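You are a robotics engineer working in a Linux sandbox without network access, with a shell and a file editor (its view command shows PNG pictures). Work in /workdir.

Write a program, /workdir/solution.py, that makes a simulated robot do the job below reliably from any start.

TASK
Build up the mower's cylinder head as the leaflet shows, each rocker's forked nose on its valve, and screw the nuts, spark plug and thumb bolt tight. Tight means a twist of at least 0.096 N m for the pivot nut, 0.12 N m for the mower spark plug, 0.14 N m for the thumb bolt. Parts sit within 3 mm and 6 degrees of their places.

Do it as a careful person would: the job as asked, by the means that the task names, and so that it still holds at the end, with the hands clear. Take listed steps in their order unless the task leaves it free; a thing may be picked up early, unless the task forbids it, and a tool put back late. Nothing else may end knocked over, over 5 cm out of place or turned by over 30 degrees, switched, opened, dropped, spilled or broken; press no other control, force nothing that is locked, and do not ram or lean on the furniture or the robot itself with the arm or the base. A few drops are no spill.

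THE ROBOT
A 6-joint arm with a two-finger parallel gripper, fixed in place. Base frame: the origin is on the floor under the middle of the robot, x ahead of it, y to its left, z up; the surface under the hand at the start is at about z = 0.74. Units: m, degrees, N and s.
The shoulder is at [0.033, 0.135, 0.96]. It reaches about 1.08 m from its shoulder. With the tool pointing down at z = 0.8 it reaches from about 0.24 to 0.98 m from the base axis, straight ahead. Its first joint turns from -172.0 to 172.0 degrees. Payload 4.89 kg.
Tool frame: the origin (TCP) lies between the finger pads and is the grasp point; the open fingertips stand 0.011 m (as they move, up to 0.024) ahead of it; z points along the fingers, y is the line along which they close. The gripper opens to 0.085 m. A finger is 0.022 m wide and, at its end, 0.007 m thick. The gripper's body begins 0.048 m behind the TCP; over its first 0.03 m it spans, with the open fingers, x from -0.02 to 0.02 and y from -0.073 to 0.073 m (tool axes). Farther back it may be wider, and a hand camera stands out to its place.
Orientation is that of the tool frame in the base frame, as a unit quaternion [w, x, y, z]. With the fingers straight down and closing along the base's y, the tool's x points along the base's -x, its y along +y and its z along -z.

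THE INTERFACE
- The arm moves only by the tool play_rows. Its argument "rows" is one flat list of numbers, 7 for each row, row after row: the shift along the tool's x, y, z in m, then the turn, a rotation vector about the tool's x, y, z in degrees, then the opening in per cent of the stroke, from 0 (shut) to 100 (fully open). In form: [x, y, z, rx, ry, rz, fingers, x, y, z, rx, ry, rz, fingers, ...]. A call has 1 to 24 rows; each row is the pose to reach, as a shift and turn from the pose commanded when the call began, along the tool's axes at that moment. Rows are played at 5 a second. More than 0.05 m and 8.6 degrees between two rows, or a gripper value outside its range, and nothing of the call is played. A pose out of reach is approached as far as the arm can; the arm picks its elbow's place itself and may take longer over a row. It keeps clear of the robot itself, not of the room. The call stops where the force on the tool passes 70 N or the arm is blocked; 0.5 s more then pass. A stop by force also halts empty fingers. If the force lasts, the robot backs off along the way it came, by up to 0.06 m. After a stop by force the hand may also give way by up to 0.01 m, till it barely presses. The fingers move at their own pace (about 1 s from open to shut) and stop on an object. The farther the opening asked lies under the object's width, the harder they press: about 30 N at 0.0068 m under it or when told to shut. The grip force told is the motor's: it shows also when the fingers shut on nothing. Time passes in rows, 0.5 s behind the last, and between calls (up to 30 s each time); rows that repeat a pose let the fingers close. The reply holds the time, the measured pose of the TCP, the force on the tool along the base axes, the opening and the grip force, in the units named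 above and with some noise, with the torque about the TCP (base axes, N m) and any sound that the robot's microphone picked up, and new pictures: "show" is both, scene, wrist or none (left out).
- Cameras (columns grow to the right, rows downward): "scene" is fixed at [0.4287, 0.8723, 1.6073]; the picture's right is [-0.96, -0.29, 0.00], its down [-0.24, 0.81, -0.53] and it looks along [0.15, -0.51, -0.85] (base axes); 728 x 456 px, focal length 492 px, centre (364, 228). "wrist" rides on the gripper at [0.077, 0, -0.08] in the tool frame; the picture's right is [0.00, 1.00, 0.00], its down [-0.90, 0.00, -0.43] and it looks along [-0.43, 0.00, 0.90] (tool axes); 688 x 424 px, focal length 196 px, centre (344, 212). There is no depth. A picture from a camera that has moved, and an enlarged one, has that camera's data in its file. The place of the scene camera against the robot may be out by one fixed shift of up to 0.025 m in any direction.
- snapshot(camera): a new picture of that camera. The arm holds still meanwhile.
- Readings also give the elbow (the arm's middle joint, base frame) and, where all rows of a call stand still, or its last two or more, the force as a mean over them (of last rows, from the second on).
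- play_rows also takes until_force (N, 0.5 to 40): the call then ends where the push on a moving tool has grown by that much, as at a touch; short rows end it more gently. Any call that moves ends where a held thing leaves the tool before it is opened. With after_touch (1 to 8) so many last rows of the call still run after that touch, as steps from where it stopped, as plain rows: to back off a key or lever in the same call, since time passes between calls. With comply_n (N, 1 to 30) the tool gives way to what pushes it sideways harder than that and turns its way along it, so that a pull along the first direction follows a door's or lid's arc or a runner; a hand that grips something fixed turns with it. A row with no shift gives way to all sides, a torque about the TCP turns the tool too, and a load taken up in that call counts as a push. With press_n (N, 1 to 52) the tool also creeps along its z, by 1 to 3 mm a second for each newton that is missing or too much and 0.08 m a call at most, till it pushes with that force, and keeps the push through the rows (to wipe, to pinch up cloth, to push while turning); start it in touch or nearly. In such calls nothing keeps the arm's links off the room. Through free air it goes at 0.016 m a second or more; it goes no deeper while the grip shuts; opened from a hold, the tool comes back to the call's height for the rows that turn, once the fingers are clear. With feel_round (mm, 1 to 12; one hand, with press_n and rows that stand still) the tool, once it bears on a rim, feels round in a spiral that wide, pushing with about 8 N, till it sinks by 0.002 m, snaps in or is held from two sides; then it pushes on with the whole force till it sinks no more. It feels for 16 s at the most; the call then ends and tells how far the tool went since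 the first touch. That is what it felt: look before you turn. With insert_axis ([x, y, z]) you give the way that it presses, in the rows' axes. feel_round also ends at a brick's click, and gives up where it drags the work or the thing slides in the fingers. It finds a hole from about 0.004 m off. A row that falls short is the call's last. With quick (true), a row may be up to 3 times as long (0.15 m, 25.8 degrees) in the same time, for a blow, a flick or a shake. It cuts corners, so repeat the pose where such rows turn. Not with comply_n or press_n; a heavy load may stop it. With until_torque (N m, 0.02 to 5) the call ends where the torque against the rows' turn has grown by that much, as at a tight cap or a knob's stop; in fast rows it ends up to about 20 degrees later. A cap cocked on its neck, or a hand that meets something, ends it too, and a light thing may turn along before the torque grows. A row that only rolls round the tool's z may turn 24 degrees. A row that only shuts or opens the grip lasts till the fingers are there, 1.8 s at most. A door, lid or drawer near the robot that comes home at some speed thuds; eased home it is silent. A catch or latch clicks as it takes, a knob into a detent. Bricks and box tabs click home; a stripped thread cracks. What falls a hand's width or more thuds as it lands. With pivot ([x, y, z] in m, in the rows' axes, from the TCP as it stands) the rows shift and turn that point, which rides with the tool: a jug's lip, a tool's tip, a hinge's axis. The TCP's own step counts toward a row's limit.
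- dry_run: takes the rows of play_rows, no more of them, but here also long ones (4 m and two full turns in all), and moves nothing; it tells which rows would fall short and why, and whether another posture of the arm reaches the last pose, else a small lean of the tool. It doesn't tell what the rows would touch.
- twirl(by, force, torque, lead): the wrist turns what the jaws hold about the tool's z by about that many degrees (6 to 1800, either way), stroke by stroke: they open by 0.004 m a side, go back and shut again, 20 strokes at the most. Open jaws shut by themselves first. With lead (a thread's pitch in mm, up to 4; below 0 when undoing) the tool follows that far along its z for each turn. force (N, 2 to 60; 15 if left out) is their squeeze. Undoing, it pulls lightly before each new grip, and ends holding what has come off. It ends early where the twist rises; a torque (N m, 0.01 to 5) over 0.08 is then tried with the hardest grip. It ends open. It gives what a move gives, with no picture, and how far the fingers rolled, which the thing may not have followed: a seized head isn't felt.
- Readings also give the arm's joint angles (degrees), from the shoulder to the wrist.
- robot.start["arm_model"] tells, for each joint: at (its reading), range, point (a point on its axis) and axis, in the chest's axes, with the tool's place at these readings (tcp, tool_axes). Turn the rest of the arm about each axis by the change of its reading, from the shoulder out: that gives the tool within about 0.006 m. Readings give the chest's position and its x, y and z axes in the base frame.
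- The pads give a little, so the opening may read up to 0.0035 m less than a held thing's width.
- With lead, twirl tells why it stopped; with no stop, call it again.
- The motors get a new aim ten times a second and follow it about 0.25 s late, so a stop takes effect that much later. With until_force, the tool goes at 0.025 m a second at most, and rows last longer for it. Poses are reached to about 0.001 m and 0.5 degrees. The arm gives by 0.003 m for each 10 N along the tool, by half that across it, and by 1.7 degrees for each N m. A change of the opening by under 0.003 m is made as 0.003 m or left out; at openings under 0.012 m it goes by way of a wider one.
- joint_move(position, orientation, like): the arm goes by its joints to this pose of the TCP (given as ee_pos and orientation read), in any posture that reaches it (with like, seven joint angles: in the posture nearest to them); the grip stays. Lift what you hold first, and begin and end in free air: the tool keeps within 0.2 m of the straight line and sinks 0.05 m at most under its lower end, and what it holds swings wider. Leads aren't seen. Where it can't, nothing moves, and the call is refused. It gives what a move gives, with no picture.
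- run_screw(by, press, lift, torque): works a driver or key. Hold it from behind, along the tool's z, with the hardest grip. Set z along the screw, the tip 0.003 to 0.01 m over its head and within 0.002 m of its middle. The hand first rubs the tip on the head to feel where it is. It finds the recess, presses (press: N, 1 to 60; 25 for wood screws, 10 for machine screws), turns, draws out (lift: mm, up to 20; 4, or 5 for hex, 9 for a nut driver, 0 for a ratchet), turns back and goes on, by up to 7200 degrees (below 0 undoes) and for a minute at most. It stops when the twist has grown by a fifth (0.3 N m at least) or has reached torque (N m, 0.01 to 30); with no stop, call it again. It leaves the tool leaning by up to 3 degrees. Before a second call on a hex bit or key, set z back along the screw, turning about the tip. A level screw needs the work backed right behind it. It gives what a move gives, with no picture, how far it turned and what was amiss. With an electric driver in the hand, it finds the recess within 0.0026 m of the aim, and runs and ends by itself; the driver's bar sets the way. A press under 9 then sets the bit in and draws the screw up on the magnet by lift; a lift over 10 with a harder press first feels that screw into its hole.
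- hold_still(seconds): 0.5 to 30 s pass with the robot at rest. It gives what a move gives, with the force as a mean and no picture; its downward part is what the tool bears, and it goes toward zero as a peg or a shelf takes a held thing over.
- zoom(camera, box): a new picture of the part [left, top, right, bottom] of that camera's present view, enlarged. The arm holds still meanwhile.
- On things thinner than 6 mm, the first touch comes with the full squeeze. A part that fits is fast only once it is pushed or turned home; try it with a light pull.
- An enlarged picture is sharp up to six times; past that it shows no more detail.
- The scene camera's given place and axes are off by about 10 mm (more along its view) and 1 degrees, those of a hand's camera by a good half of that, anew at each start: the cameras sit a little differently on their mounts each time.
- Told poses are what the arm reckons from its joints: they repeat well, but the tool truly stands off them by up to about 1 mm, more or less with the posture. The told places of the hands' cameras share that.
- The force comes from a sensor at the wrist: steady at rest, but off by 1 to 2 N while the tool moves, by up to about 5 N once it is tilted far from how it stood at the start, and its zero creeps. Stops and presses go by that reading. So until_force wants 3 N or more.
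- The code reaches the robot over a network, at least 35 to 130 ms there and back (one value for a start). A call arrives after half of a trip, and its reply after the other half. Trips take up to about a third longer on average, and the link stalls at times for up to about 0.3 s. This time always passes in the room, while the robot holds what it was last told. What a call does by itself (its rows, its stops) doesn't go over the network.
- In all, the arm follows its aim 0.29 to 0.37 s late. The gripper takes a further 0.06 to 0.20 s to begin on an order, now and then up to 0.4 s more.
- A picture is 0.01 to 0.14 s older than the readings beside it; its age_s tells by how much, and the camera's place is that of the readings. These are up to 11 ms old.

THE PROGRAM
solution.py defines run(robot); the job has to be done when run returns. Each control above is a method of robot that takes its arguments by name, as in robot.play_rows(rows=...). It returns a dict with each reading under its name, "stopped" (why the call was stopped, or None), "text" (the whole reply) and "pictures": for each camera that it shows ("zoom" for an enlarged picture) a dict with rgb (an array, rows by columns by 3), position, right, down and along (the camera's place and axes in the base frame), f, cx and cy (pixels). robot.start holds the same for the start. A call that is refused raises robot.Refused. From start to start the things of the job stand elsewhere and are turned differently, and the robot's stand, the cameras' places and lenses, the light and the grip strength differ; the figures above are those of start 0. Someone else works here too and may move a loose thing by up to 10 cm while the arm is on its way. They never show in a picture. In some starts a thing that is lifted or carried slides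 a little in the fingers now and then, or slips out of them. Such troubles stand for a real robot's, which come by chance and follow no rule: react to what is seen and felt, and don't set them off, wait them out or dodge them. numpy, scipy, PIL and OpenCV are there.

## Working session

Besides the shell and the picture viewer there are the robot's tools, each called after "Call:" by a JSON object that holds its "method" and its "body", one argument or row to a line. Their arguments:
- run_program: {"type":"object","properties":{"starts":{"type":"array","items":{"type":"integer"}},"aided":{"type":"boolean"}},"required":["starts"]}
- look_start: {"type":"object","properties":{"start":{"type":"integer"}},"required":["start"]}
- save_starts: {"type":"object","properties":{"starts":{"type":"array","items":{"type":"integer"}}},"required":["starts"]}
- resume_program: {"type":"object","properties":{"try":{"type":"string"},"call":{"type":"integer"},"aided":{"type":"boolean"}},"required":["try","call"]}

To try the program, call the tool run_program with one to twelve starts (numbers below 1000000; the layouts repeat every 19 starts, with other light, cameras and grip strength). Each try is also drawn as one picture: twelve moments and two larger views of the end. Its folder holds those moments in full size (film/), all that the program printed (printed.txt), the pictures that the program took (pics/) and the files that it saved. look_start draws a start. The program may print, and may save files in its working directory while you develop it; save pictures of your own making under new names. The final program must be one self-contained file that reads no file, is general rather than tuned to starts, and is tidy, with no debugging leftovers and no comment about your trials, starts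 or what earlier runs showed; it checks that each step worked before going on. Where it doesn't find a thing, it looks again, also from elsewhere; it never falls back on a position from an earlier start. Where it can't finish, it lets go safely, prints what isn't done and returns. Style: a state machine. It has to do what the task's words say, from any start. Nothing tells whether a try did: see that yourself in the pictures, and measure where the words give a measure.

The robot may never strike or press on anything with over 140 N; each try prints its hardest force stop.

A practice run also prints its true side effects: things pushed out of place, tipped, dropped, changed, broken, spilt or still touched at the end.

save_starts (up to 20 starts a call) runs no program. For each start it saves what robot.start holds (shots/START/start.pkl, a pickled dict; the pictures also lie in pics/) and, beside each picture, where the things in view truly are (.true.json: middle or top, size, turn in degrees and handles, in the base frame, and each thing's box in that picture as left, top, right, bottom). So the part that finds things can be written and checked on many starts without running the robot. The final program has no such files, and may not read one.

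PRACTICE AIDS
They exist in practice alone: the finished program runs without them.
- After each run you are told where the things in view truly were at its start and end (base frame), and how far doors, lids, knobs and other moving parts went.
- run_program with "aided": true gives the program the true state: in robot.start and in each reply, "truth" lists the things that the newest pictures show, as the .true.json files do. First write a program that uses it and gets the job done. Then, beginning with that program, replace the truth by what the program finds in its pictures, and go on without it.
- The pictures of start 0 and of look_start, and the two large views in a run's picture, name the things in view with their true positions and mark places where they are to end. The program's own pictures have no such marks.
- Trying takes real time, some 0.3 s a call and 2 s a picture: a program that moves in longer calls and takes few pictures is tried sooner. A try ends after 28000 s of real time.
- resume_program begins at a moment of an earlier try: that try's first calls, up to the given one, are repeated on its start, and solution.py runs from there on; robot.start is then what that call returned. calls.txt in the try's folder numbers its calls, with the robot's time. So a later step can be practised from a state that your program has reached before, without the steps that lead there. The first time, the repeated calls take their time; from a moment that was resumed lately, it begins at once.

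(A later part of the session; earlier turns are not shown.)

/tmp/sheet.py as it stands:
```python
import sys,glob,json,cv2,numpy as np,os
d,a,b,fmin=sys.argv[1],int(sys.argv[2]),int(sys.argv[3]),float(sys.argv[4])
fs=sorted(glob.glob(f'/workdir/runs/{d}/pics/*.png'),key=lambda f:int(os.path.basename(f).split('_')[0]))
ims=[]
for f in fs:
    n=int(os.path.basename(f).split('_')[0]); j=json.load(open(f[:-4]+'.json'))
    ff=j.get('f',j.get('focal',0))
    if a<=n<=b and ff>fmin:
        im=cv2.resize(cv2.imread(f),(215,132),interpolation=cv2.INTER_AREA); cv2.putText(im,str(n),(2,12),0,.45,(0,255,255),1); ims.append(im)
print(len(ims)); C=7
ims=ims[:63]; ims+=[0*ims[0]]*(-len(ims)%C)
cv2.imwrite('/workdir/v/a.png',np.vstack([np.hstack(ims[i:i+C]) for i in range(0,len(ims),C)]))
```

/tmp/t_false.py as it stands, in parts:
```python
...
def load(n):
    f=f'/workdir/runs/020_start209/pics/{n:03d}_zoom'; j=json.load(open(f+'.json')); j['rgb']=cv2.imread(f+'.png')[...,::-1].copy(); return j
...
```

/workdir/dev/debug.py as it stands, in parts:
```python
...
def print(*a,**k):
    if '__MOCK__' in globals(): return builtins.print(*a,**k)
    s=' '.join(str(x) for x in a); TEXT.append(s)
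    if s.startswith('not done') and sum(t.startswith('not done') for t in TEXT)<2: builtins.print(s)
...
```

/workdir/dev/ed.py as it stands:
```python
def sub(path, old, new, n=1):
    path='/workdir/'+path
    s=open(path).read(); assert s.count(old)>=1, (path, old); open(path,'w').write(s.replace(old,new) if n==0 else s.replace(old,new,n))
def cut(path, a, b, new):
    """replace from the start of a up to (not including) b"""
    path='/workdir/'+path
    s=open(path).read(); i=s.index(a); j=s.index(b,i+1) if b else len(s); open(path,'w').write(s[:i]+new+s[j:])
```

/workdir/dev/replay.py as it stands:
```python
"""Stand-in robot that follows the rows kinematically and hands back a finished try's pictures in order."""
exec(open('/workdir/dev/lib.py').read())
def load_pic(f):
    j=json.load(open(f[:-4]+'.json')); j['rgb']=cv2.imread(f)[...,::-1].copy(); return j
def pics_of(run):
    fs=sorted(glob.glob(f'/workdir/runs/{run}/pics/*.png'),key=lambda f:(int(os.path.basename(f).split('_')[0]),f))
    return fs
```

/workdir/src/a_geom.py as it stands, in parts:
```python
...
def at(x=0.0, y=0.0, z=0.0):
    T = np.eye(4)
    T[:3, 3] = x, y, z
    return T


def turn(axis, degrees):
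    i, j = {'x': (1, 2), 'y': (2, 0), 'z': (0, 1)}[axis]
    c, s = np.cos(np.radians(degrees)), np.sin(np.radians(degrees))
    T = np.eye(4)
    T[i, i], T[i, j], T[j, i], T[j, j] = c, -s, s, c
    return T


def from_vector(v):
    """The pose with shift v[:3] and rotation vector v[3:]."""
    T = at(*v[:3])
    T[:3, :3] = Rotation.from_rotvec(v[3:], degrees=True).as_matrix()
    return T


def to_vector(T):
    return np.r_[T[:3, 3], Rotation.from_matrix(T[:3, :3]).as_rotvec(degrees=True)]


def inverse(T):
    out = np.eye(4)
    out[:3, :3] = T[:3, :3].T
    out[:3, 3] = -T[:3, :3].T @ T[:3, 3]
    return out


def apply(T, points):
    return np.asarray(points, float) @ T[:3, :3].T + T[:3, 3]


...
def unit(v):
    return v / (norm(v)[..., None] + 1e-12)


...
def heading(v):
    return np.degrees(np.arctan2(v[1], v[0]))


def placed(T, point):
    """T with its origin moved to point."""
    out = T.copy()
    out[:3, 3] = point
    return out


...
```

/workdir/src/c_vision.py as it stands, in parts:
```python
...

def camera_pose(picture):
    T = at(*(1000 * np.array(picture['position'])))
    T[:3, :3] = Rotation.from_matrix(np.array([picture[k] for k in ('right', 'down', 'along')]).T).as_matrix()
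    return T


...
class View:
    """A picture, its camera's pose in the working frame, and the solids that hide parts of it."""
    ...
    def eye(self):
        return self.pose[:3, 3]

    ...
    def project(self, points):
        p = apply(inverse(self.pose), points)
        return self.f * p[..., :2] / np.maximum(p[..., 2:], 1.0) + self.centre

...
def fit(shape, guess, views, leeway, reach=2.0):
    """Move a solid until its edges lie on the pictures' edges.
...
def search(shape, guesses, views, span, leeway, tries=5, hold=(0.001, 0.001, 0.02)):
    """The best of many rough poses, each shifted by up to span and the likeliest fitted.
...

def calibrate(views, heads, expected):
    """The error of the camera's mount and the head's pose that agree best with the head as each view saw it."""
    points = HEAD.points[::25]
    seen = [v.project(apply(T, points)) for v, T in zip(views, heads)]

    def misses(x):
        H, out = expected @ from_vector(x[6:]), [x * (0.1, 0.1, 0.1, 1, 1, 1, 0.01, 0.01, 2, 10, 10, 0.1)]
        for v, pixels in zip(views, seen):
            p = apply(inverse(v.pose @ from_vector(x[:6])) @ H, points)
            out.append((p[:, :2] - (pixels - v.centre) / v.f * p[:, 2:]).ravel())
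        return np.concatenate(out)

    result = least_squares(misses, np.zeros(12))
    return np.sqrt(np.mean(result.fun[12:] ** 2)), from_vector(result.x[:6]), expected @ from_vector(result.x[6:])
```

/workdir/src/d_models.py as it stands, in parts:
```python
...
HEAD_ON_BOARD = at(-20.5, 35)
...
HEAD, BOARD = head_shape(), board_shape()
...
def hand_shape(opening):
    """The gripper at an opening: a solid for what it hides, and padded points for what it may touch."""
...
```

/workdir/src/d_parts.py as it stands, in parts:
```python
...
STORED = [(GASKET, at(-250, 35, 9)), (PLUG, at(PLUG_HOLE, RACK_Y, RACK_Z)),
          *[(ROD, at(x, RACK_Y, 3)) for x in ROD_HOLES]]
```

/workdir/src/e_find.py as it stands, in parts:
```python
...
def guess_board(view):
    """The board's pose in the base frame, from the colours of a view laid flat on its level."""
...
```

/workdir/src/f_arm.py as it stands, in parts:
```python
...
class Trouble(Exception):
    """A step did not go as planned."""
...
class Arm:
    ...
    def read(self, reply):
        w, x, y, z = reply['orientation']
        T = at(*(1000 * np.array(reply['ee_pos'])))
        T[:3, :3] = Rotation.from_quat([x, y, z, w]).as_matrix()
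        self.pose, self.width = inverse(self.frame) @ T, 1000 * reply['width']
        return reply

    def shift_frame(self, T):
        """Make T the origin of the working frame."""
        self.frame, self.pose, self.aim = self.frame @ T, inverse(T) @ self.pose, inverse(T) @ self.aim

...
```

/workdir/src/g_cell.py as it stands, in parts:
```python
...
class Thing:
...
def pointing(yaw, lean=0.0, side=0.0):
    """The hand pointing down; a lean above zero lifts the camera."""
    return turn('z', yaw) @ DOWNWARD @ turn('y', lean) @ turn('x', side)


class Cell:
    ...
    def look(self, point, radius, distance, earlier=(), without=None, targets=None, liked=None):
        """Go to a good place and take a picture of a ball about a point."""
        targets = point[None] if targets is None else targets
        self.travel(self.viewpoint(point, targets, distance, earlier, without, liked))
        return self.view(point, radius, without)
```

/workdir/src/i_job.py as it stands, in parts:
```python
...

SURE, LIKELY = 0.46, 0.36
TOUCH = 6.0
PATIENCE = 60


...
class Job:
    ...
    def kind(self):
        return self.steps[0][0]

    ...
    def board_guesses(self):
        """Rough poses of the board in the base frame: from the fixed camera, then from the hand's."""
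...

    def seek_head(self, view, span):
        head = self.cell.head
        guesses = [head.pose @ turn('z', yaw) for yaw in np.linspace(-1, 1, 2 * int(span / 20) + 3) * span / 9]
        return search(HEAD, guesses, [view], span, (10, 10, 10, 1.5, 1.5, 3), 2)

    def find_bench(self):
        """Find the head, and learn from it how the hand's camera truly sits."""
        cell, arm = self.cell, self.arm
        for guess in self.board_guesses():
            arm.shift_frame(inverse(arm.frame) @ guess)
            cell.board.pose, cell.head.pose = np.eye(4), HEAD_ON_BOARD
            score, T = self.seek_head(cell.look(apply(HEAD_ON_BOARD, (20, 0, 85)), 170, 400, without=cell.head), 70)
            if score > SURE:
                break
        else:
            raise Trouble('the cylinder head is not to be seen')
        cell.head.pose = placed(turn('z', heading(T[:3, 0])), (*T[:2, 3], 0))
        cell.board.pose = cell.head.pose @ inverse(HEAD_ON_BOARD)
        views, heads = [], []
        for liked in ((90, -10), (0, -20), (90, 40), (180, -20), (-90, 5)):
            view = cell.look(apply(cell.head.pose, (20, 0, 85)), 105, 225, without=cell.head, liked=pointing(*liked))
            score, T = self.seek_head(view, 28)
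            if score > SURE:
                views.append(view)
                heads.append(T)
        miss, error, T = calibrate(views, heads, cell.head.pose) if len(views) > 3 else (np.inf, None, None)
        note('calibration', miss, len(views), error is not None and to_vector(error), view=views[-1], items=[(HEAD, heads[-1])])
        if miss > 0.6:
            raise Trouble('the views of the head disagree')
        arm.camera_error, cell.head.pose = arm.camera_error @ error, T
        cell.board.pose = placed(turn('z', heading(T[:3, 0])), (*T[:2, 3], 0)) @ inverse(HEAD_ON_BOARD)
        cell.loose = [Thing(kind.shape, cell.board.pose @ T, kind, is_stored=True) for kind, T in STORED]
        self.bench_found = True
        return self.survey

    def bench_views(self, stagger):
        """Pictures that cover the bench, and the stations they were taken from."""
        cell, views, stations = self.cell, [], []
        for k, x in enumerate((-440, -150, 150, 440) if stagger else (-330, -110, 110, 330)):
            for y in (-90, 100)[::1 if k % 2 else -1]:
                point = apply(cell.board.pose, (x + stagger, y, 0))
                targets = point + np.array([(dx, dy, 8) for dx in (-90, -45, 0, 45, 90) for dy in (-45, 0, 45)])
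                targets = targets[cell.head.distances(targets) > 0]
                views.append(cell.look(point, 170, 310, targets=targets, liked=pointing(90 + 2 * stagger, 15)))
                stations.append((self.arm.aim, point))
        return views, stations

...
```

```bash
cd /workdir && python3 - <<'EOF'
exec(open('dev/ed.py').read())
sub('src/i_job.py','''SURE, LIKELY = 0.46, 0.36
''','')
sub('src/c_vision.py','''def camera_pose(picture):''','''SURE, LIKELY = 0.46, 0.36


def camera_pose(picture):''')
cut('src/c_vision.py','def calibrate(views, heads, expected):',None,'''def seek_head(view, expected, span):
    """The head in one view of a camera whose mount is not yet known."""
    leeway = (10, 10, 10, 1.5, 1.5, 3)
    yaws = np.linspace(-1, 1, 2 * int(span / 20) + 3) * span / 9
    guesses = [at(z=z) @ expected @ turn('z', yaw) for z in (0, -10, 10, -20, 20) for yaw in yaws]
    _, T = search(HEAD, guesses, [view], span, leeway, 3)
    return fit(HEAD, T, [view], leeway, 3)


def agreement(views, heads, expected):
    """The error of the camera's mount and the head's pose that agree best with the head as each view saw it."""
    points = HEAD.points[::25]
    seen = [v.project(apply(T, points)) for v, T in zip(views, heads)]

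    def misses(x):
        H, out = expected @ from_vector(x[6:]), [x * (0.1, 0.1, 0.1, 1, 1, 1, 0.01, 0.01, 2, 10, 10, 0.1)]
        for v, pixels in zip(views, seen):
            p = apply(inverse(v.pose @ from_vector(x[:6])) @ H, points)
            out.append((p[:, :2] - (pixels - v.centre) / v.f * p[:, 2:]).ravel())
        return np.concatenate(out)

    result = least_squares(misses, np.zeros(12))
    return np.sqrt(np.mean(result.fun[12:] ** 2)), from_vector(result.x[:6]), expected @ from_vector(result.x[6:])


def calibrate(views, expected):
    """The error of the camera's mount and the head's pose, or None unless four views agree on them.

    The clearer views go first, and tell where the head is to be sought once more in the others.
    """
    finds = [seek_head(v, expected, 36) for v in views]
    for count in (3, 4, len(views)):
        chosen = [k for k in np.argsort([-score for score, _ in finds])[:count] if finds[k][0] > SURE]
        if len(chosen) < 2:
            return None
        miss, error, T = agreement([views[k] for k in chosen], [finds[k][1] for k in chosen], expected)
        for k, v in enumerate(views):
            again = fit(HEAD, v.pose @ inverse(v.pose @ error) @ T, [v], (5, 5, 5, 1, 1, 1), 3)
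            finds[k] = max(finds[k], again, key=lambda find: find[0])
    note('calibration', miss, len(chosen), to_vector(error), [round(score, 2) for score, _ in finds])
    return (error, T) if len(chosen) > 3 and miss < 0.6 else None
''')
cut('src/i_job.py','    def seek_head(self, view, span):','    def bench_views','''    def find_bench(self):
        """Find the head, and learn from it how the hand's camera truly sits; each try looks from other sides."""
        cell, arm, views = self.cell, self.arm, []
        for guess in self.board_guesses():
            arm.shift_frame(inverse(arm.frame) @ guess)
            cell.board.pose, cell.head.pose = np.eye(4), HEAD_ON_BOARD
            view = cell.look(apply(HEAD_ON_BOARD, (20, 0, 85)), 170, 400, without=cell.head)
            score, T = seek_head(view, HEAD_ON_BOARD, 70)
            if score > SURE:
                break
        else:
            raise Trouble('the cylinder head is not to be seen')
        cell.head.pose = placed(turn('z', heading(T[:3, 0])), (*T[:2, 3], 0))
        cell.board.pose = cell.head.pose @ inverse(HEAD_ON_BOARD)
        swing = 30 * (self.effort // 2)
        for yaw, lean in ((90, -10), (0, -20), (90, 40), (180, -20), (-90, 5)):
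            point, liked = apply(cell.head.pose, (20, 0, 85)), pointing(yaw + swing, lean)
            views.append(cell.look(point, 105, 225 + 30 * (swing > 0), without=cell.head, liked=liked))
        calibration = calibrate(views, cell.head.pose)
        if calibration is None:
            raise Trouble('the views of the head disagree')
        error, T = calibration
        arm.camera_error, cell.head.pose = arm.camera_error @ error, T
        cell.board.pose = placed(turn('z', heading(T[:3, 0])), (*T[:2, 3], 0)) @ inverse(HEAD_ON_BOARD)
        cell.loose = [Thing(kind.shape, cell.board.pose @ T, kind, is_stored=True) for kind, T in STORED]
        self.bench_found = True
        return self.survey

''')
EOF
cat > dev/t_cal2.py <<'EOF'
exec(open('/workdir/dev/replay.py').read())
def note(*a,**k): print('   ',*[round(float(x),2) if isinstance(x,(float,np.floating)) else x for x in a],end='')
MOUNT=np.eye(4); MOUNT[:3,3]=(77,0,-80); MOUNT[:3,:3]=Rotation.from_matrix(np.array([(0,1,0),(-.9019,0,-.4319),(-.4319,0,.9019)]).T).as_matrix()
extra=float(sys.argv[1]); rng=np.random.default_rng(int(extra))
for run in sys.argv[2:]:
    run,_,r=run.partition(':'); r=int(r or 0); t0=time.process_time()
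    fs=[f for f in pics_of(run) if '/000_' not in f]
    P=[load_pic(f) for f in fs[7*r:7*r+7]]
    sc,F=guess_board(View(P[0],camera_pose(P[0])))
    E=from_vector(np.r_[extra*unit(rng.normal(size=3)),extra/12*unit(rng.normal(size=3))]) if extra else np.eye(4)
    def V(p):
        C=inverse(F)@camera_pose(p); return View(p,C@inverse(E),[(hand_shape(85)[0],C@inverse(MOUNT),.8)])
    score,T=seek_head(V(P[1]),HEAD_ON_BOARD,70); print(run,'far',round(score,2),end='')
    head=placed(turn('z',heading(T[:3,0])),(*T[:2,3],0))
    c=calibrate([V(p) for p in P[2:]],head)
    print(' FAIL' if c is None else ' ->',*([] if c is None else [(F@c[1])[:3,3].round(1)]),f'{time.process_time()-t0:.0f}s',flush=True)
EOF
nproc; timeout 500 python3 dev/t_cal2.py 0 025_start323 025_start323:1 025_start323:2 025_start312 025_start313 025_start314 025_start315 025_start316 025_start317 025_start318 025_start319 025_start320 025_start321 025_start322
```

```text
2
025_start323 far 0.65    calibration 0.1 5 [-0.37 -8.57 10.99  0.21 -0.32 -0.33] [0.7, 0.7, 0.74, 0.74, 0.7] -> [677.4 369.3 752.4] 5s
025_start323 far 0.71    calibration 0.16 5 [-0.33 -8.4  11.25  0.26 -0.33 -0.33] [0.71, 0.69, 0.75, 0.73, 0.72] -> [677.5 369.4 752.2] 5s
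025_start323 far 0.7    calibration 0.09 5 [-0.22 -8.39 11.22  0.28 -0.37 -0.26] [0.72, 0.67, 0.74, 0.72, 0.71] -> [677.5 369.4 752.2] 5s
025_start312 far 0.69    calibration 0.16 5 [-4.54 -1.28 -1.2   0.61  0.14 -0.05] [0.71, 0.68, 0.77, 0.74, 0.71] -> [826.6 319.9 752.2] 5s
025_start313 far 0.65    calibration 0.15 5 [-2.77 -0.34  7.84  0.25 -0.01  0.64] [0.71, 0.68, 0.74, 0.73, 0.71] -> [627.  319.1 752.1] 5s
025_start314 far 0.63    calibration 0.07 5 [-4.93 -2.69  2.73 -0.15  0.44 -0.03] [0.7, 0.64, 0.71, 0.72, 0.71] -> [677.2 220.4 752.4] 5s
025_start315 far 0.65    calibration 0.12 5 [-7.95  2.64  2.05  0.04 -0.31 -0.08] [0.66, 0.63, 0.72, 0.71, 0.67] -> [776.2 319.9 752.3] 5s
025_start316 far 0.69    calibration 0.08 5 [ 1.27  5.27  5.15  0.49  0.27 -0.26] [0.72, 0.68, 0.74, 0.75, 0.72] -> [677.  269.3 752.5] 5s
025_start317 far 0.69    calibration 0.11 5 [-2.98  0.78 -1.82  0.07  0.63 -0.07] [0.72, 0.68, 0.74, 0.75, 0.74] -> [727.2 219.7 752.8] 5s
025_start318 far 0.69    calibration 0.15 5 [ 1.08  1.13 -4.32 -0.14  0.28 -0.15] [0.7, 0.67, 0.73, 0.72, 0.71] -> [826.5 320.  752.7] 5s
025_start319 far 0.71    calibration 0.1 5 [-2.98 -2.21 -0.05  0.54 -0.24 -0.55] [0.71, 0.71, 0.77, 0.77, 0.7] -> [726.9 369.7 752. ] 5s
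025_start320 far 0.67    calibration 0.11 5 [ 0.9  -1.81  8.24 -0.6  -0.47 -0.17] [0.72, 0.69, 0.79, 0.75, 0.73] -> [727.2 320.6 753.3] 5s
025_start321 far 0.68    calibration 0.1 5 [ 1.84  6.91 -1.8   0.5   0.63 -0.03] [0.72, 0.68, 0.74, 0.73, 0.71] -> [728.3 319.  753.1] 5s
025_start322 far 0.72    calibration 0.08 5 [-3.3  -3.31  4.74  0.    0.09 -0.73] [0.72, 0.7, 0.74, 0.75, 0.73] -> [677.  320.6 752.2] 5s
```

```bash
cd /workdir && (timeout 500 python3 dev/t_cal2.py 14 025_start323 $(ls runs | grep "^020_\|^022_") > /tmp/c1.txt & timeout 500 python3 dev/t_cal2.py 24 $(ls runs | grep "^025_\|^022_") > /tmp/c2.txt; wait); for f in /tmp/c1.txt /tmp/c2.txt; do wc -l $f; grep -c FAIL $f; grep FAIL $f; awk '{print $3, $5, $6}' $f | tr '\n' ';'; echo; done
```

```text
21 /tmp/c1.txt
0
0.65 0.11 5;0.66 0.09 5;0.36 0.08 5;0.68 0.13 5;0.66 0.1 5;0.7 0.11 5;0.65 0.13 5;0.71 0.1 5;0.69 0.1 5;0.69 0.1 5;0.65 0.14 5;0.67 0.1 5;0.62 0.14 5;0.64 0.15 5;0.68 0.13 5;0.64 0.09 5;0.67 0.18 5;0.7 0.1 5;0.69 0.13 5;0.71 0.07 5;0.71 0.13 5;
22 /tmp/c2.txt
5
022_start233 far 0.67    calibration 0.15 2 [-0.92  3.85 27.07 -1.39 -1.17 -0.63] [0.69, 0.29, 0.69, 0.16, 0.19] FAIL 5s
022_start235 far 0.69    calibration 0.07 2 [ 0.59 -8.79 -4.4   1.13 -0.58 -1.34] [0.72, 0.3, 0.72, 0.39, 0.21] FAIL 5s
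025_start317 far 0.69    calibration 0.07 2 [  0.68  -6.78 -24.84   0.64  -1.22  -0.39] [0.72, 0.3, 0.74, 0.24, 0.35] FAIL 5s
025_start319 far 0.71    calibration 0.06 2 [  0.09 -11.31   6.04   2.08  -1.6   -0.2 ] [0.71, 0.31, 0.77, 0.2, 0.21] FAIL 5s
025_start320 far 0.67    calibration 0.09 2 [ 0.05 17.4  10.58  0.07  1.44 -0.27] [0.72, 0.31, 0.79, 0.15, 0.25] FAIL 5s
0.67 0.1 5;0.62 0.14 5;0.64 0.15 5;0.68 0.13 5;0.64 0.09 5;0.67 0.15 2;0.7 0.1 5;0.69 0.07 2;0.71 0.07 5;0.71 0.13 5;0.69 0.16 5;0.65 0.15 5;0.63 0.07 5;0.65 0.12 5;0.69 0.08 5;0.69 0.07 2;0.69 0.15 5;0.71 0.06 2;0.67 0.09 2;0.68 0.1 5;0.72 0.09 5;0.65 0.11 5;
```

```bash
cd /workdir; cat dev/p2c.py; ls runs/025_start318/pics | wc -l; grep -c . runs/025_start318/calls.txt; cat runs/025_start318/printed.txt | head -20; python3 - <<'EOF'
import glob,os,json
fs=sorted(glob.glob('/workdir/runs/025_start318/pics/*.json'),key=lambda f:int(os.path.basename(f).split('_')[0]))
print(len(fs)); print([ (int(os.path.basename(f).split('_')[0]),round(json.load(open(f))['f'])) for f in fs[38:110]])
EOF
```

```text
"""p2c.py run pic... : call numbers of pictures"""
import glob,os,sys
d='/workdir/runs/'+sys.argv[1]
z=[c for c in (l.split() for l in open(d+'/calls.txt')) if c[3] in('zoom','snapshot')]
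fs=sorted(glob.glob(d+'/pics/*.json'),key=lambda f:int(os.path.basename(f).split('_')[0]))[2:]
for c,f in zip(z,fs):
    if os.path.basename(f).split('_')[0] in sys.argv[2:]: print(os.path.basename(f),c)
336
703
done: gasket
done: push rod
done: push rod
done: rocker
insert: the arm was stopped on its way
set_down: the arm was stopped on its way
pick: the rocker slipped out
not done: rocker
not done: nut
not done: nut
not done: spark plug
not done: cover
not done: thumb bolt
168
[(148, 587), (151, 584), (152, 539), (159, 584), (166, 718), (168, 720), (171, 819), (173, 820), (176, 944), (188, 675), (192, 674), (193, 398), (198, 674), (205, 859), (207, 858), (209, 821), (211, 820), (217, 944), (229, 678), (239, 376), (241, 376), (243, 377), (245, 376), (247, 376), (249, 376), (251, 376), (253, 376), (256, 516), (258, 515), (260, 517), (263, 1091), (265, 1089), (268, 1088), (270, 1089), (272, 1089), (276, 821), (278, 824), (283, 963), (292, 692), (302, 376), (304, 376), (306, 377), (308, 377), (310, 376), (312, 376), (314, 376), (316, 376), (318, 517), (321, 518), (323, 515), (325, 448), (327, 690), (331, 813), (334, 1092), (337, 821), (340, 821), (343, 937), (351, 669), (361, 823), (363, 823), (367, 964), (378, 696), (388, 822), (390, 823), (393, 965), (405, 692), (414, 823), (416, 821), (419, 965), (431, 693), (440, 823), (442, 821)]
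```

```bash
cd /workdir && python3 /tmp/sheet.py 025_start318 200 800 600; python3 dev/p2c.py 025_start318 217 229 239 276 283 292 302 337 343 351 361 378 388
```

```text
83
217_zoom.json ['186', '304.7', 's', 'zoom']
229_zoom.json ['197', '317.2', 's', 'zoom']
239_zoom.json ['206', '333.6', 's', 'zoom']
276_zoom.json ['240', '415.9', 's', 'zoom']
283_zoom.json ['247', '433.6', 's', 'zoom']
292_zoom.json ['255', '443.2', 's', 'zoom']
302_zoom.json ['264', '460.3', 's', 'zoom']
337_zoom.json ['297', '542.8', 's', 'zoom']
343_zoom.json ['302', '552.6', 's', 'zoom']
351_zoom.json ['310', '562.3', 's', 'zoom']
361_zoom.json ['319', '580.9', 's', 'zoom']
378_zoom.json ['336', '606.5', 's', 'zoom']
388_zoom.json ['345', '622.9', 's', 'zoom']
```

View /workdir/v/a.png

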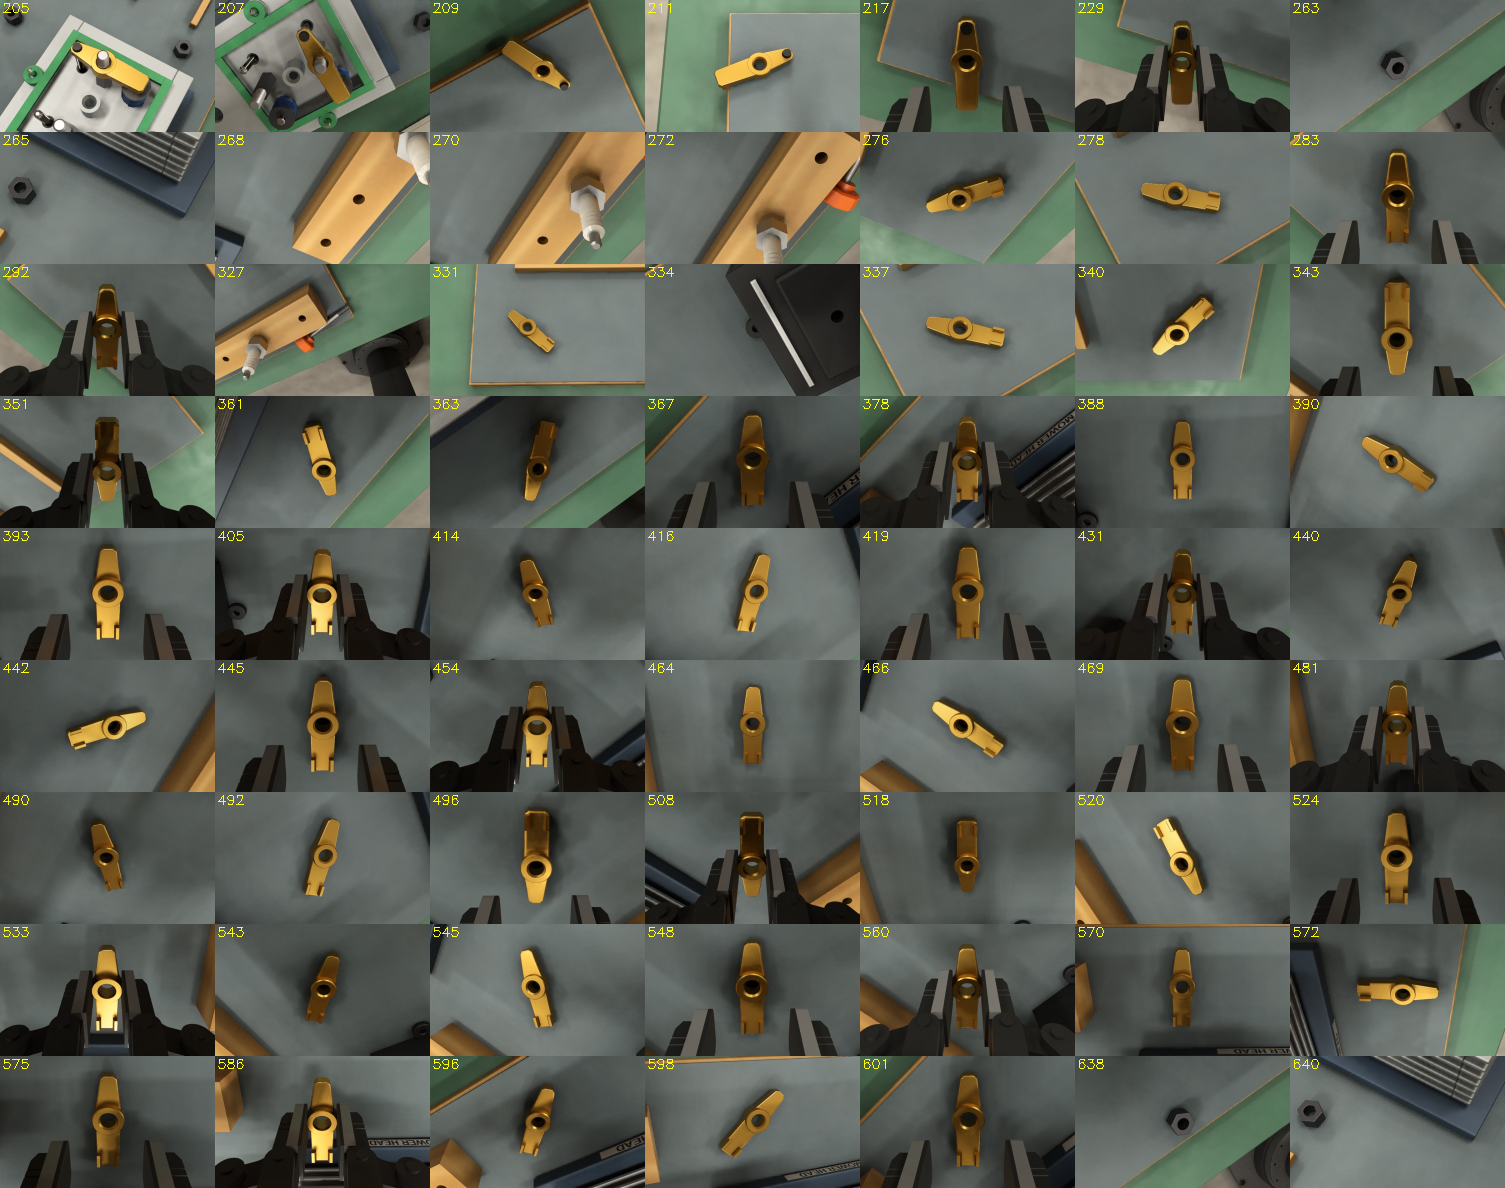

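```bash
cd /workdir && cat src/h_plan.py; sed -n 1,113p src/d_parts.py
```

```text
# ---------------------------------------------------------------- choosing grasps

Grasp = collections.namedtuple('Grasp', 'tool width penalty is_axial')
Plan = collections.namedtuple('Plan', 'grasp opening askew is_direct')
RELEASE_GAP = 8.0
AWKWARD = 6.5


@functools.lru_cache(None)
def grasps_of(kind):
    """Every way to hold a kind, as poses of the tool in the part's frame."""
    out = []
    for pinch, sign, pitch in ((p, s, pitch) for p in kind.pinches for s in SIDES for pitch in p.pitches):
        frame = at(*pinch.point) @ tipping(Y, sign * pinch.closing, UP) @ DOWNWARD @ turn('y', pitch)
        for slide, (k, depth) in itertools.product(pinch.slides, enumerate(pinch.depths)):
            is_axial = pitch % 180 == 0 and slide == 0 and k == 0 and pinch.penalty == 0
            out.append(Grasp(frame @ at(slide, 0, depth - fingertip(pinch.width)), pinch.width,
                             pinch.penalty + 0.7 * k + abs(slide) / 4, is_axial))
    return out, np.array([g.tool for g in out])


@functools.lru_cache(None)
def outermost(width):
    """A few points of the hand that are the first to touch, as it closes on a part of some width."""
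    tips = [(x, s * y, fingertip(opening)) for x in (-11, 11) for s in SIDES
            for y, opening in ((width / 2, width), (width / 2 + 10, width + 7))]
    return tips + [(x, s * 16, z) for s in SIDES for x, z in ((102, -70), (102, -116), (-70, -68))]


def tilt_cost(up):
    """How awkward the hand is with these directions (tool axes) pointing up."""
    lean, side = np.degrees(np.arctan2(up[..., 0], -up[..., 2])), np.degrees(np.arcsin(np.clip(up[..., 1], -1, 1)))
    cost = (lean / np.where(lean > 0, 45, 30)) ** 2 + (side / 18) ** 2
    return np.where((lean > -52) & (lean < 92) & (abs(side) < 40), cost, np.inf)


def crowding(room):
    """The cost of a small clearance."""
    return np.inf if room < -0.6 else max(0.0, 1 - room / 4) ** 2


class Planner:
    """Finds a grasp that takes a part to its seat, or else one that sets it down better."""

    def __init__(self, cell, part, seat):
        self.cell, self.part, self.kind, self.seat = cell, part, part.kind, seat
        self.pose, self.askew = part.pose, np.eye(4)
        self.others = cell.obstacles(without=part)
        self.seated = [t for t in self.others if t not in cell.loose or norm(t.middle - seat[:3, 3]) < 250]

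    def candidates(self, extra):
        """The grasps with room for fingertips and camera, each with a lower bound of its cost, the cheapest first."""
        grasps, tools = grasps_of(self.kind)
        tools = self.pose @ tools
        bounds = np.array([g.penalty for g in grasps]) + tilt_cost(tools[:, 2, :3]) + extra
        bounds += 3 * sum(norm((tools - T)[:, :3].reshape(-1, 12) * np.tile((1, 1, 1, 0.02), 3)) < 0.4
                          for T in self.cell.tried) ** 2
        order = np.argsort(bounds)[:np.isfinite(bounds).sum()]
        probes = np.array([outermost(grasps[i].width) for i in order]).reshape(len(order), 14, 3)
        probes = probes @ tools[order, :3, :3].transpose(0, 2, 1) + tools[order, None, :3, 3]
        room = np.min([t.distances(probes.reshape(-1, 3)) for t in self.others], 0).reshape(len(order), 14).min(1)
        return [(bounds[i], grasps[i]) for i in order[room > -0.6]]

    def approach(self, grasp):
        """The cost of taking the part so, and the opening to come in with."""
        cell, T = self.cell, self.pose @ grasp.tool
        if cell.arm.joints(T, 4) is None or cell.arm.joints(at(z=45) @ T, 4) is None:
            return np.inf, 0
        _, points, paddings = hand_shape(round(grasp.width + 3))
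        if Thing(self.kind.shape, inverse(grasp.tool)).clearance(points, paddings) < -0.2:
            return np.inf, 0
        best, part = (np.inf, 0), Thing(self.kind.shape, self.pose @ inverse(self.askew))
        for gap, extra in ((14, 0), (7, 0.6)):
            if extra < best[0]:
                opening = min(FULL_OPENING, grasp.width + gap)
                cost = extra + crowding(cell.clearance(T, opening, self.others + [part]))
                if cost < best[0] and all(cell.clearance(at(z=z) @ T, opening, [part]) > -0.6 for z in (10, 22, 36)):
                    beside = min(cell.clearance(at(z=z) @ T, opening, self.others) for z in (3, 45))
                    best = min(best, (cost + 4 * crowding(2 * beside - 1.6), opening))
        return best

    def best(self, extra, finish, patience=900):
        best = (np.inf, None)
        for bound, grasp in self.candidates(extra)[:patience]:
            if bound >= best[0] - 0.05:
                break
            cost, opening = self.approach(grasp)
            if bound + cost < best[0]:
                more, goal = finish(grasp)
                if bound + cost + more < best[0]:
                    best = bound + cost + more, (grasp, opening, goal)
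        return best

    def seating(self, tool, width):
        """The cost of seating a part held so, and the best of the turns it may take there."""
        cell, best = self.cell, (np.inf, None)
        options = []
        for S in self.kind.turns:
            T = self.seat @ S @ tool
            joints = [cell.arm.joints(at(z=z) @ T, 4) for z in (0, max(self.kind.entry + 8, 55))]
            if tilt_cost(T[2, :3]) < np.inf and all(q is not None for q in joints):
                strain = (joints[0][5] / 250) ** 2 + max(0, 1 - joints[1][2] / 35) + ((joints[0][4] - 90) / 60) ** 2
                options.append((strain, S, T))
        for strain, S, T in sorted(options, key=lambda option: option[0]):
            if strain < best[0] - 0.05:
                cost = strain + 2 * crowding(cell.clearance(T, width + RELEASE_GAP, self.seated) - 1)
                best = (cost, S) if cost < best[0] else best
        return best

    def direct(self):
        kind, (grasps, tools) = self.kind, grasps_of(self.kind)
        flips = {round(S[2, 2]): S for S in kind.turns}.values()
        extra = np.min([tilt_cost((self.seat @ S @ tools)[:, 2, :3]) for S in flips], 0)
        if kind.thread:
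            extra += [0 if g.is_axial else np.inf if kind is NUT else 1 for g in grasps]
        if kind.shape.high[2] > 50 and kind is not COVER:
            eyes = (tools @ self.cell.arm.mount)[:, :3, 3]
            extra += 3 * np.clip(1.5 - norm(eyes[:, :2]) / 40, 0, 1)
        return self.best(extra, lambda grasp: self.seating(grasp.tool, grasp.width))

    def ways_down(self):
        """The directions that may point up when the part is set down: better ones, or the present one."""
        return [*self.kind.righting, (self.pose[2, :3], 12, 2 if self.kind.righting else 0)]

    def leans(self, tools):
        """For each way of holding, the cost of the best lean to set the part down with, and that lean."""
        leans = np.arange(-37.5, 73, 2.5)
        ups = np.c_[np.sin(np.radians(leans)), 0 * leans, -np.cos(np.radians(leans))]
        in_part = np.einsum('gij,lj->gli', tools[:, :3, :3], ups)
        costs = np.full(in_part.shape[:2], np.inf)
        for direction, slack, steps in self.ways_down():
            miss = np.degrees(np.arccos(np.clip(in_part @ direction, -1, 1))) / slack
            costs = np.minimum(costs, np.where(miss < 1, 12 * steps + 1.5 * miss ** 2, np.inf))
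        costs += tilt_cost(ups)
        return costs.min(1), leans[costs.argmin(1)]

    def spots(self):
        """Free places on the board in easy reach, the nearest first."""
        cell = self.cell
        grid = apply(cell.board.pose, [(x, y, 0) for x in range(-320, 321, 20) for y in range(-90, 91, 20)])
        fixtures = Thing(RACK if self.kind is GASKET else FIXTURES, cell.board.pose)
        standing = [t for t in cell.things(self.part) if t is not cell.board] + [fixtures]
        room = np.min([t.shape.distance(apply(inverse(t.pose), grid + 6 * UP)) for t in standing], 0)
        room -= norm(self.kind.shape.high[:2] - self.kind.shape.low[:2]) / 2 if self.kind.shape.high[2] < 70 else 45
        reach = norm(apply(cell.arm.frame, grid)[:, :2])
        cost = norm(grid - self.part.middle) / 200 + np.maximum(0, 40 - room) / 10
        cost += np.maximum(0, abs(reach - 640) - 130) / 25
        spots = []
        for i in np.argsort(cost):
            if room[i] > min(5, room.max() - 15) and all(norm(grid[i] - spot) > 50 for spot in spots):
                spots.append(grid[i])
        return spots[:8]

    def resting_places(self, tool, width, lean, highest=7):
        """Poses of the tool that set down a part held so, each with its cost."""
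        cell, corners = self.cell, apply(inverse(tool), self.kind.shape.corners)
        R = pointing(0, lean)
        part_low = apply(R, corners)[:, 2].min()
        hand_low = min(apply(R, hand_shape(round(w))[1])[:, 2].min() for w in (width, width + RELEASE_GAP)) - 0.5
        drop, middle = max(0.0, part_low - hand_low), apply(R @ inverse(tool), self.kind.shape.middle)
        for rank, spot in enumerate(self.spots if drop < highest else []):
            poses = [at(*spot) @ spin @ at(-middle[0], -middle[1], -min(part_low, hand_low)) @ R for spin in spins(45)]
            strains = [(q[5] / 200) ** 2 + ((q[4] - 90) / 50) ** 2 if q is not None and q[2] > 35 else np.inf
                       for q in (cell.arm.joints(T, 8) for T in poses)]
            for i in np.argsort(strains):
                if strains[i] < np.inf and cell.clearance(at(z=8) @ poses[i], width + 14, self.others) > 6:
                    yield drop / 2 + rank / 10, poses[i]

    def by_way_of_the_board(self):
        def finish(grasp):
            return next(self.resting_places(grasp.tool, grasp.width, self.leans(grasp.tool[None])[1][0]), (np.inf, None))
        return self.best(self.leans(grasps_of(self.kind)[1])[0], finish)

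    def settled(self, T):
        """How the part comes to lie when it is let go in this pose."""
        up = min((way[0] for way in self.ways_down()), key=lambda direction: angle(direction, T[2, :3]))
        middle = at(*apply(T, self.kind.shape.middle))
        T = middle @ tipping(T[:3, :3] @ up, UP) @ inverse(middle) @ T
        return at(z=-apply(T, self.kind.shape.corners)[:, 2].min()) @ T

    def cost_from(self, T):
        """What it would cost to take the part from another pose."""
        later = copy.copy(self)
        later.pose, later.askew = T, np.eye(4)
        cost = later.direct()[0]
        return min(99.0, 12 + later.by_way_of_the_board()[0]) if cost == np.inf else cost

    def putting_down(self, tool, width):
        """The pose of the tool that sets down a part held so, where it is best taken up again."""
        costs, leans = self.leans(tool[None])
        for highest, lean in itertools.product((7, 25), [*leans[costs < np.inf], 0, 30, 60, -25]):
            best = (np.inf, None)
            for k, (_, T) in enumerate(itertools.islice(self.resting_places(tool, width, lean, highest), 16)):
                cost = self.cost_from(self.settled(T @ inverse(tool)))
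                best = (cost, T) if cost < best[0] else best
                if best[0] < AWKWARD - 2 + 1.5 * k * (k > 5):
                    break
            if best[1] is not None:
                return best[1]
        raise Trouble('no free spot on the board')

    def plan(self, was_moved):
        """Go straight to the seat, unless that is awkward and the part has not been laid better yet; None without a grasp.

        In a tight place the hand comes in a little askew, and the part follows as the fingers close.
        """
        middle = at(*self.part.middle)
        for tilt in [np.eye(4)] + [turn(axis, s * degrees) for degrees in (8, 16) for axis in 'xyz' for s in SIDES]:
            self.pose = middle @ tilt @ inverse(middle) @ self.part.pose
            self.askew = inverse(self.part.pose) @ self.pose
            cost, direct = self.direct()
            is_awkward = cost > AWKWARD + 4 * (self.kind is ROD) and not was_moved
            indirect = self.by_way_of_the_board()[1] if cost == np.inf or is_awkward else None
            if direct or indirect:
                return Plan(*(indirect or direct)[:2], self.askew, not indirect)
        return None


# ---------------------------------------------------------------- the kinds of parts

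def spins(step, whole=360):
    return [turn('z', yaw) for yaw in np.arange(0, whole, step)]


def both_ways_up(turns, middle):
    return turns + [T @ at(z=2 * middle) @ turn('x', 180) for T in turns]


def slanted(degrees, yaw=0):
    """A direction so many degrees off a part's axis."""
    return (turn('z', yaw) @ turn('y', degrees))[:3, 2]


class Pinch:
    """A place to take a part: the point between the pads, the line they close along, the width there.

    depths tells how far the fingertips may reach past the point, the best first, and slides how
    far off the middle of the pads the point may lie, and slant how far the tool may be off the part's axis.
    """

    def __init__(self, point, closing, width, depths, penalty=0.0, slides=(4,), slant=90):
        self.point, self.closing = np.array(point, float), np.array(closing, float)
        self.width, self.depths, self.penalty = width, depths, penalty
        self.pitches = [pitch for pitch in np.arange(0, 360, 7.5) if min(pitch % 180, -pitch % 180) <= slant]
        self.slides = [0] + [s * slide for slide in slides for s in SIDES]


def all_round(z, step, widths, depths, penalty=0.0, slides=(4,), slant=90):
    """Pinches across a part's axis; with two widths, every other one is across corners."""
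    return [Pinch((0, 0, z), turn('z', yaw)[:3, 0], widths[k % len(widths)], depths,
                  penalty + 1.5 * (k % len(widths)), slides, slant)
            for k, yaw in enumerate(np.arange(0, 180, step))]


class Kind:
    """What the program knows about one sort of part."""

    def __init__(self, name, shape, colour, spread, spot, rests, pinches, turns, entry, caught, play,
                 anchor=None, lifts=(8,), is_round=False, righting=(), thread=None):
        self.name, self.shape = name, shape
        self.colour, self.spread = np.array(colour), np.array(spread)   # green, warm and light, against the board's
        self.spot, self.anchor = spot, shape.middle if anchor is None else np.array(anchor, float)
        self.lifts = lifts          # the heights over a surface at which its coloured spot is sought
        self.rests = rests          # directions that may point up, each with the turn after which it looks the same
        self.pinches = pinches
        self.turns = turns          # the turns that leave it as good on its seat
        self.entry = entry          # the height over its seat where it may first touch
        self.caught = caught        # the height under which its seat guides it
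        self.play = play            # the step between tries at finding the seat
        self.is_round = is_round
        self.righting = righting    # directions to set it down by, their slack, and the steps then left to stand right
        self.thread = thread


Thread = collections.namedtuple('Thread', 'lead torque ride grip')
X, Y = np.eye(3)[:2]
STEEL = (-0.04, 0.09)

GASKET = Kind(
    'gasket', gasket_shape(), (0.46, -0.11, 0), (0.11, 0.15, 1), 30, [],
    [Pinch((s * 46.5, y, 1), X, 7, (3, 1.8), y == 0) for s in SIDES for y in (-21, 0, 21)]
    + [Pinch((x, s * 42.5, 1), Y, 7, (3, 1.8), 1) for s in SIDES for x in (-24, 24)],
    both_ways_up(spins(180), 1), 12, 3, 0.9, lifts=(8, 44))
ROD = Kind(
    'push rod', rod_shape(), (*STEEL, 0), (0.035, 0.06, 1), 5, [(UP, 1)] + [(slanted(a), 180) for a in (90, 80)],
    [pinch for z in (79, 9) for pinch in all_round(z, 30, [6], (9, 4, 1.5), 0, (4, 9.2))]
    + all_round(44, 30, [6], (4, 1.5), 4, (18,)),
    both_ways_up(spins(15), 44), 57, 30, 3.5, is_round=True,
    righting=[(slanted(90, yaw), 30, 0) for yaw in range(0, 360, 15)])
ROCKER = Kind(
    'rocker', rocker_shape(), (0.24, 1.1, 0), (0.08, 0.35, 1), 7,
    [(slanted(a, 90), 360) for a in (0, 180, 20, -20, 160, 200)] + [(X, 360), (-X, 360)],
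    [Pinch((0, 0, 5.1), X, 17.9, (3.6, 2)), Pinch((0, 3.7, 6.6), Y, 58.3, (3.5, 2), 4),
     Pinch((0, 23, 6.6), X, 13.3, (3, 1), 7, (8,)), Pinch((0, -21, 6.6), X, 10.5, (3, 1), 8),
     Pinch((0, 0, 5.1), UP, 10.2, (4, 0, -3), 5, (8,)), Pinch((0, 27, 4.8), UP, 9.6, (3, 0, -2), 6, (4, 9)),
     Pinch((0, -21, 8.1), UP, 8.9, (2.5, 0.5), 7, (4, 8)), Pinch((0, 3.7, 6.6), Y, 58.3, (0.5,), 11)],
    [np.eye(4)], 21, 3, 0.9, righting=[(UP, 28, 0), (X, 10, 1), (-X, 10, 1)])
NUT = Kind(
    'nut', nut_shape(), (*STEEL, -0.7), (0.035, 0.06, 0.6), 6, [(UP, 60), (X, 180)],
    all_round(0, 30, [16.8, 19.2], (1.6, 3.5)) + all_round(0, 30, [16.8, 19.2], (-2.5,), 5, (4, 8), 30)
    + [Pinch((0, 0, 0), UP, 12.7, (5, 1, -4.5), 1)],
    both_ways_up(spins(15), 0), 11, 10.8, 0.7, righting=[(UP, 28, 0), (-UP, 28, 0)], thread=Thread(1.25, 0.18, 8.5, -1.6))
PLUG = Kind(
    'spark plug', plug_shape(), (-0.02, 0.17, 0.65), (0.04, 0.08, 0.4), 6,
    [(UP, 60), (slanted(95), 360), (slanted(85), 360)],
    all_round(13.7, 30, [24], (4.5, 7, 2)) + all_round(42, 30, [12.2], (8, 4), 3)
    + [Pinch((0, 0, 24), UP, 72, (7, 4), 6)],
    spins(15), 12, 11, 0.9, anchor=(0, 0, 34), lifts=(8, 26, 44), thread=Thread(1.5, 0.22, 8.0, 9.2))
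COVER = Kind(
    'cover', cover_shape(), (*STEEL, -0.7), (0.035, 0.06, 0.6), 30,
    [(UP, 180), (-UP, 180), (X, 360), (slanted(107, 90), 360), (slanted(73, 90), 360)],
    [Pinch((0, 0, 57.5), Y, 44, (3.5,)), Pinch((0, 0, 57.5), X, 72, (3.5,), 2)]
    + [Pinch((x, s * 43.7, 10), Y, 4, (6, 3), 6, ()) for s in SIDES for x in (-24, 24)]
    + [Pinch((s * 47.7, y, 10), X, 4, (6, 3), 6, ()) for s in SIDES for y in (-20, 20)],
    spins(180), 10, 3, 0.9, lifts=(34,), righting=[(UP, 20, 0), (X, 14, 1), (-X, 14, 1)])
BOLT = Kind(
    'thumb bolt', bolt_shape(), (-0.04, 1.7, -0.1), (0.15, 0.45, 1), 8,
    [(slanted(a), 360) for a in (80, 91, 69, 102)] + [(slanted(80, 22.5), 360), (UP, 45), (-UP, 45)],
    all_round(69.7, 22.5, [27.8, 30], (5, 8, 2.5)) + [Pinch((0, 0, 69.7), UP, 12.2, (-8.7,), 4, ())]
    + all_round(44, 22.5, [5.8], (4, 2), 4, ()) + all_round(24, 22.5, [5.8], (3, 1.5), 5, ())
    + [Pinch((0, 0, 37.9), UP, 75.8, (5, 3), 7)],
    spins(15), 58, 10, 1.2, anchor=(0, 0, 68), lifts=(8, 26, 44),
    righting=[(slanted(80, yaw), 12, 0) for yaw in range(0, 360, 15)], thread=Thread(1.0, 0.25, 7.0, 64.7))

STEPS = [(GASKET, at(z=RIM_Z)), *[(ROD, at(s * 26, -24, 21.7)) for s in SIDES],
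         *[(ROCKER, at(s * 26, -3, STUD_SEAT_Z)) for s in SIDES], *[(NUT, at(s * 26, -3, 122.5)) for s in SIDES],
         (PLUG, at(88, 0, DECK_Z)), (COVER, at(z=86)), (BOLT, at(z=91.4))]
STORED = [(GASKET, at(-250, 35, 9)), (PLUG, at(PLUG_HOLE, RACK_Y, RACK_Z)),
          *[(ROD, at(x, RACK_Y, 3)) for x in ROD_HOLES]]
```

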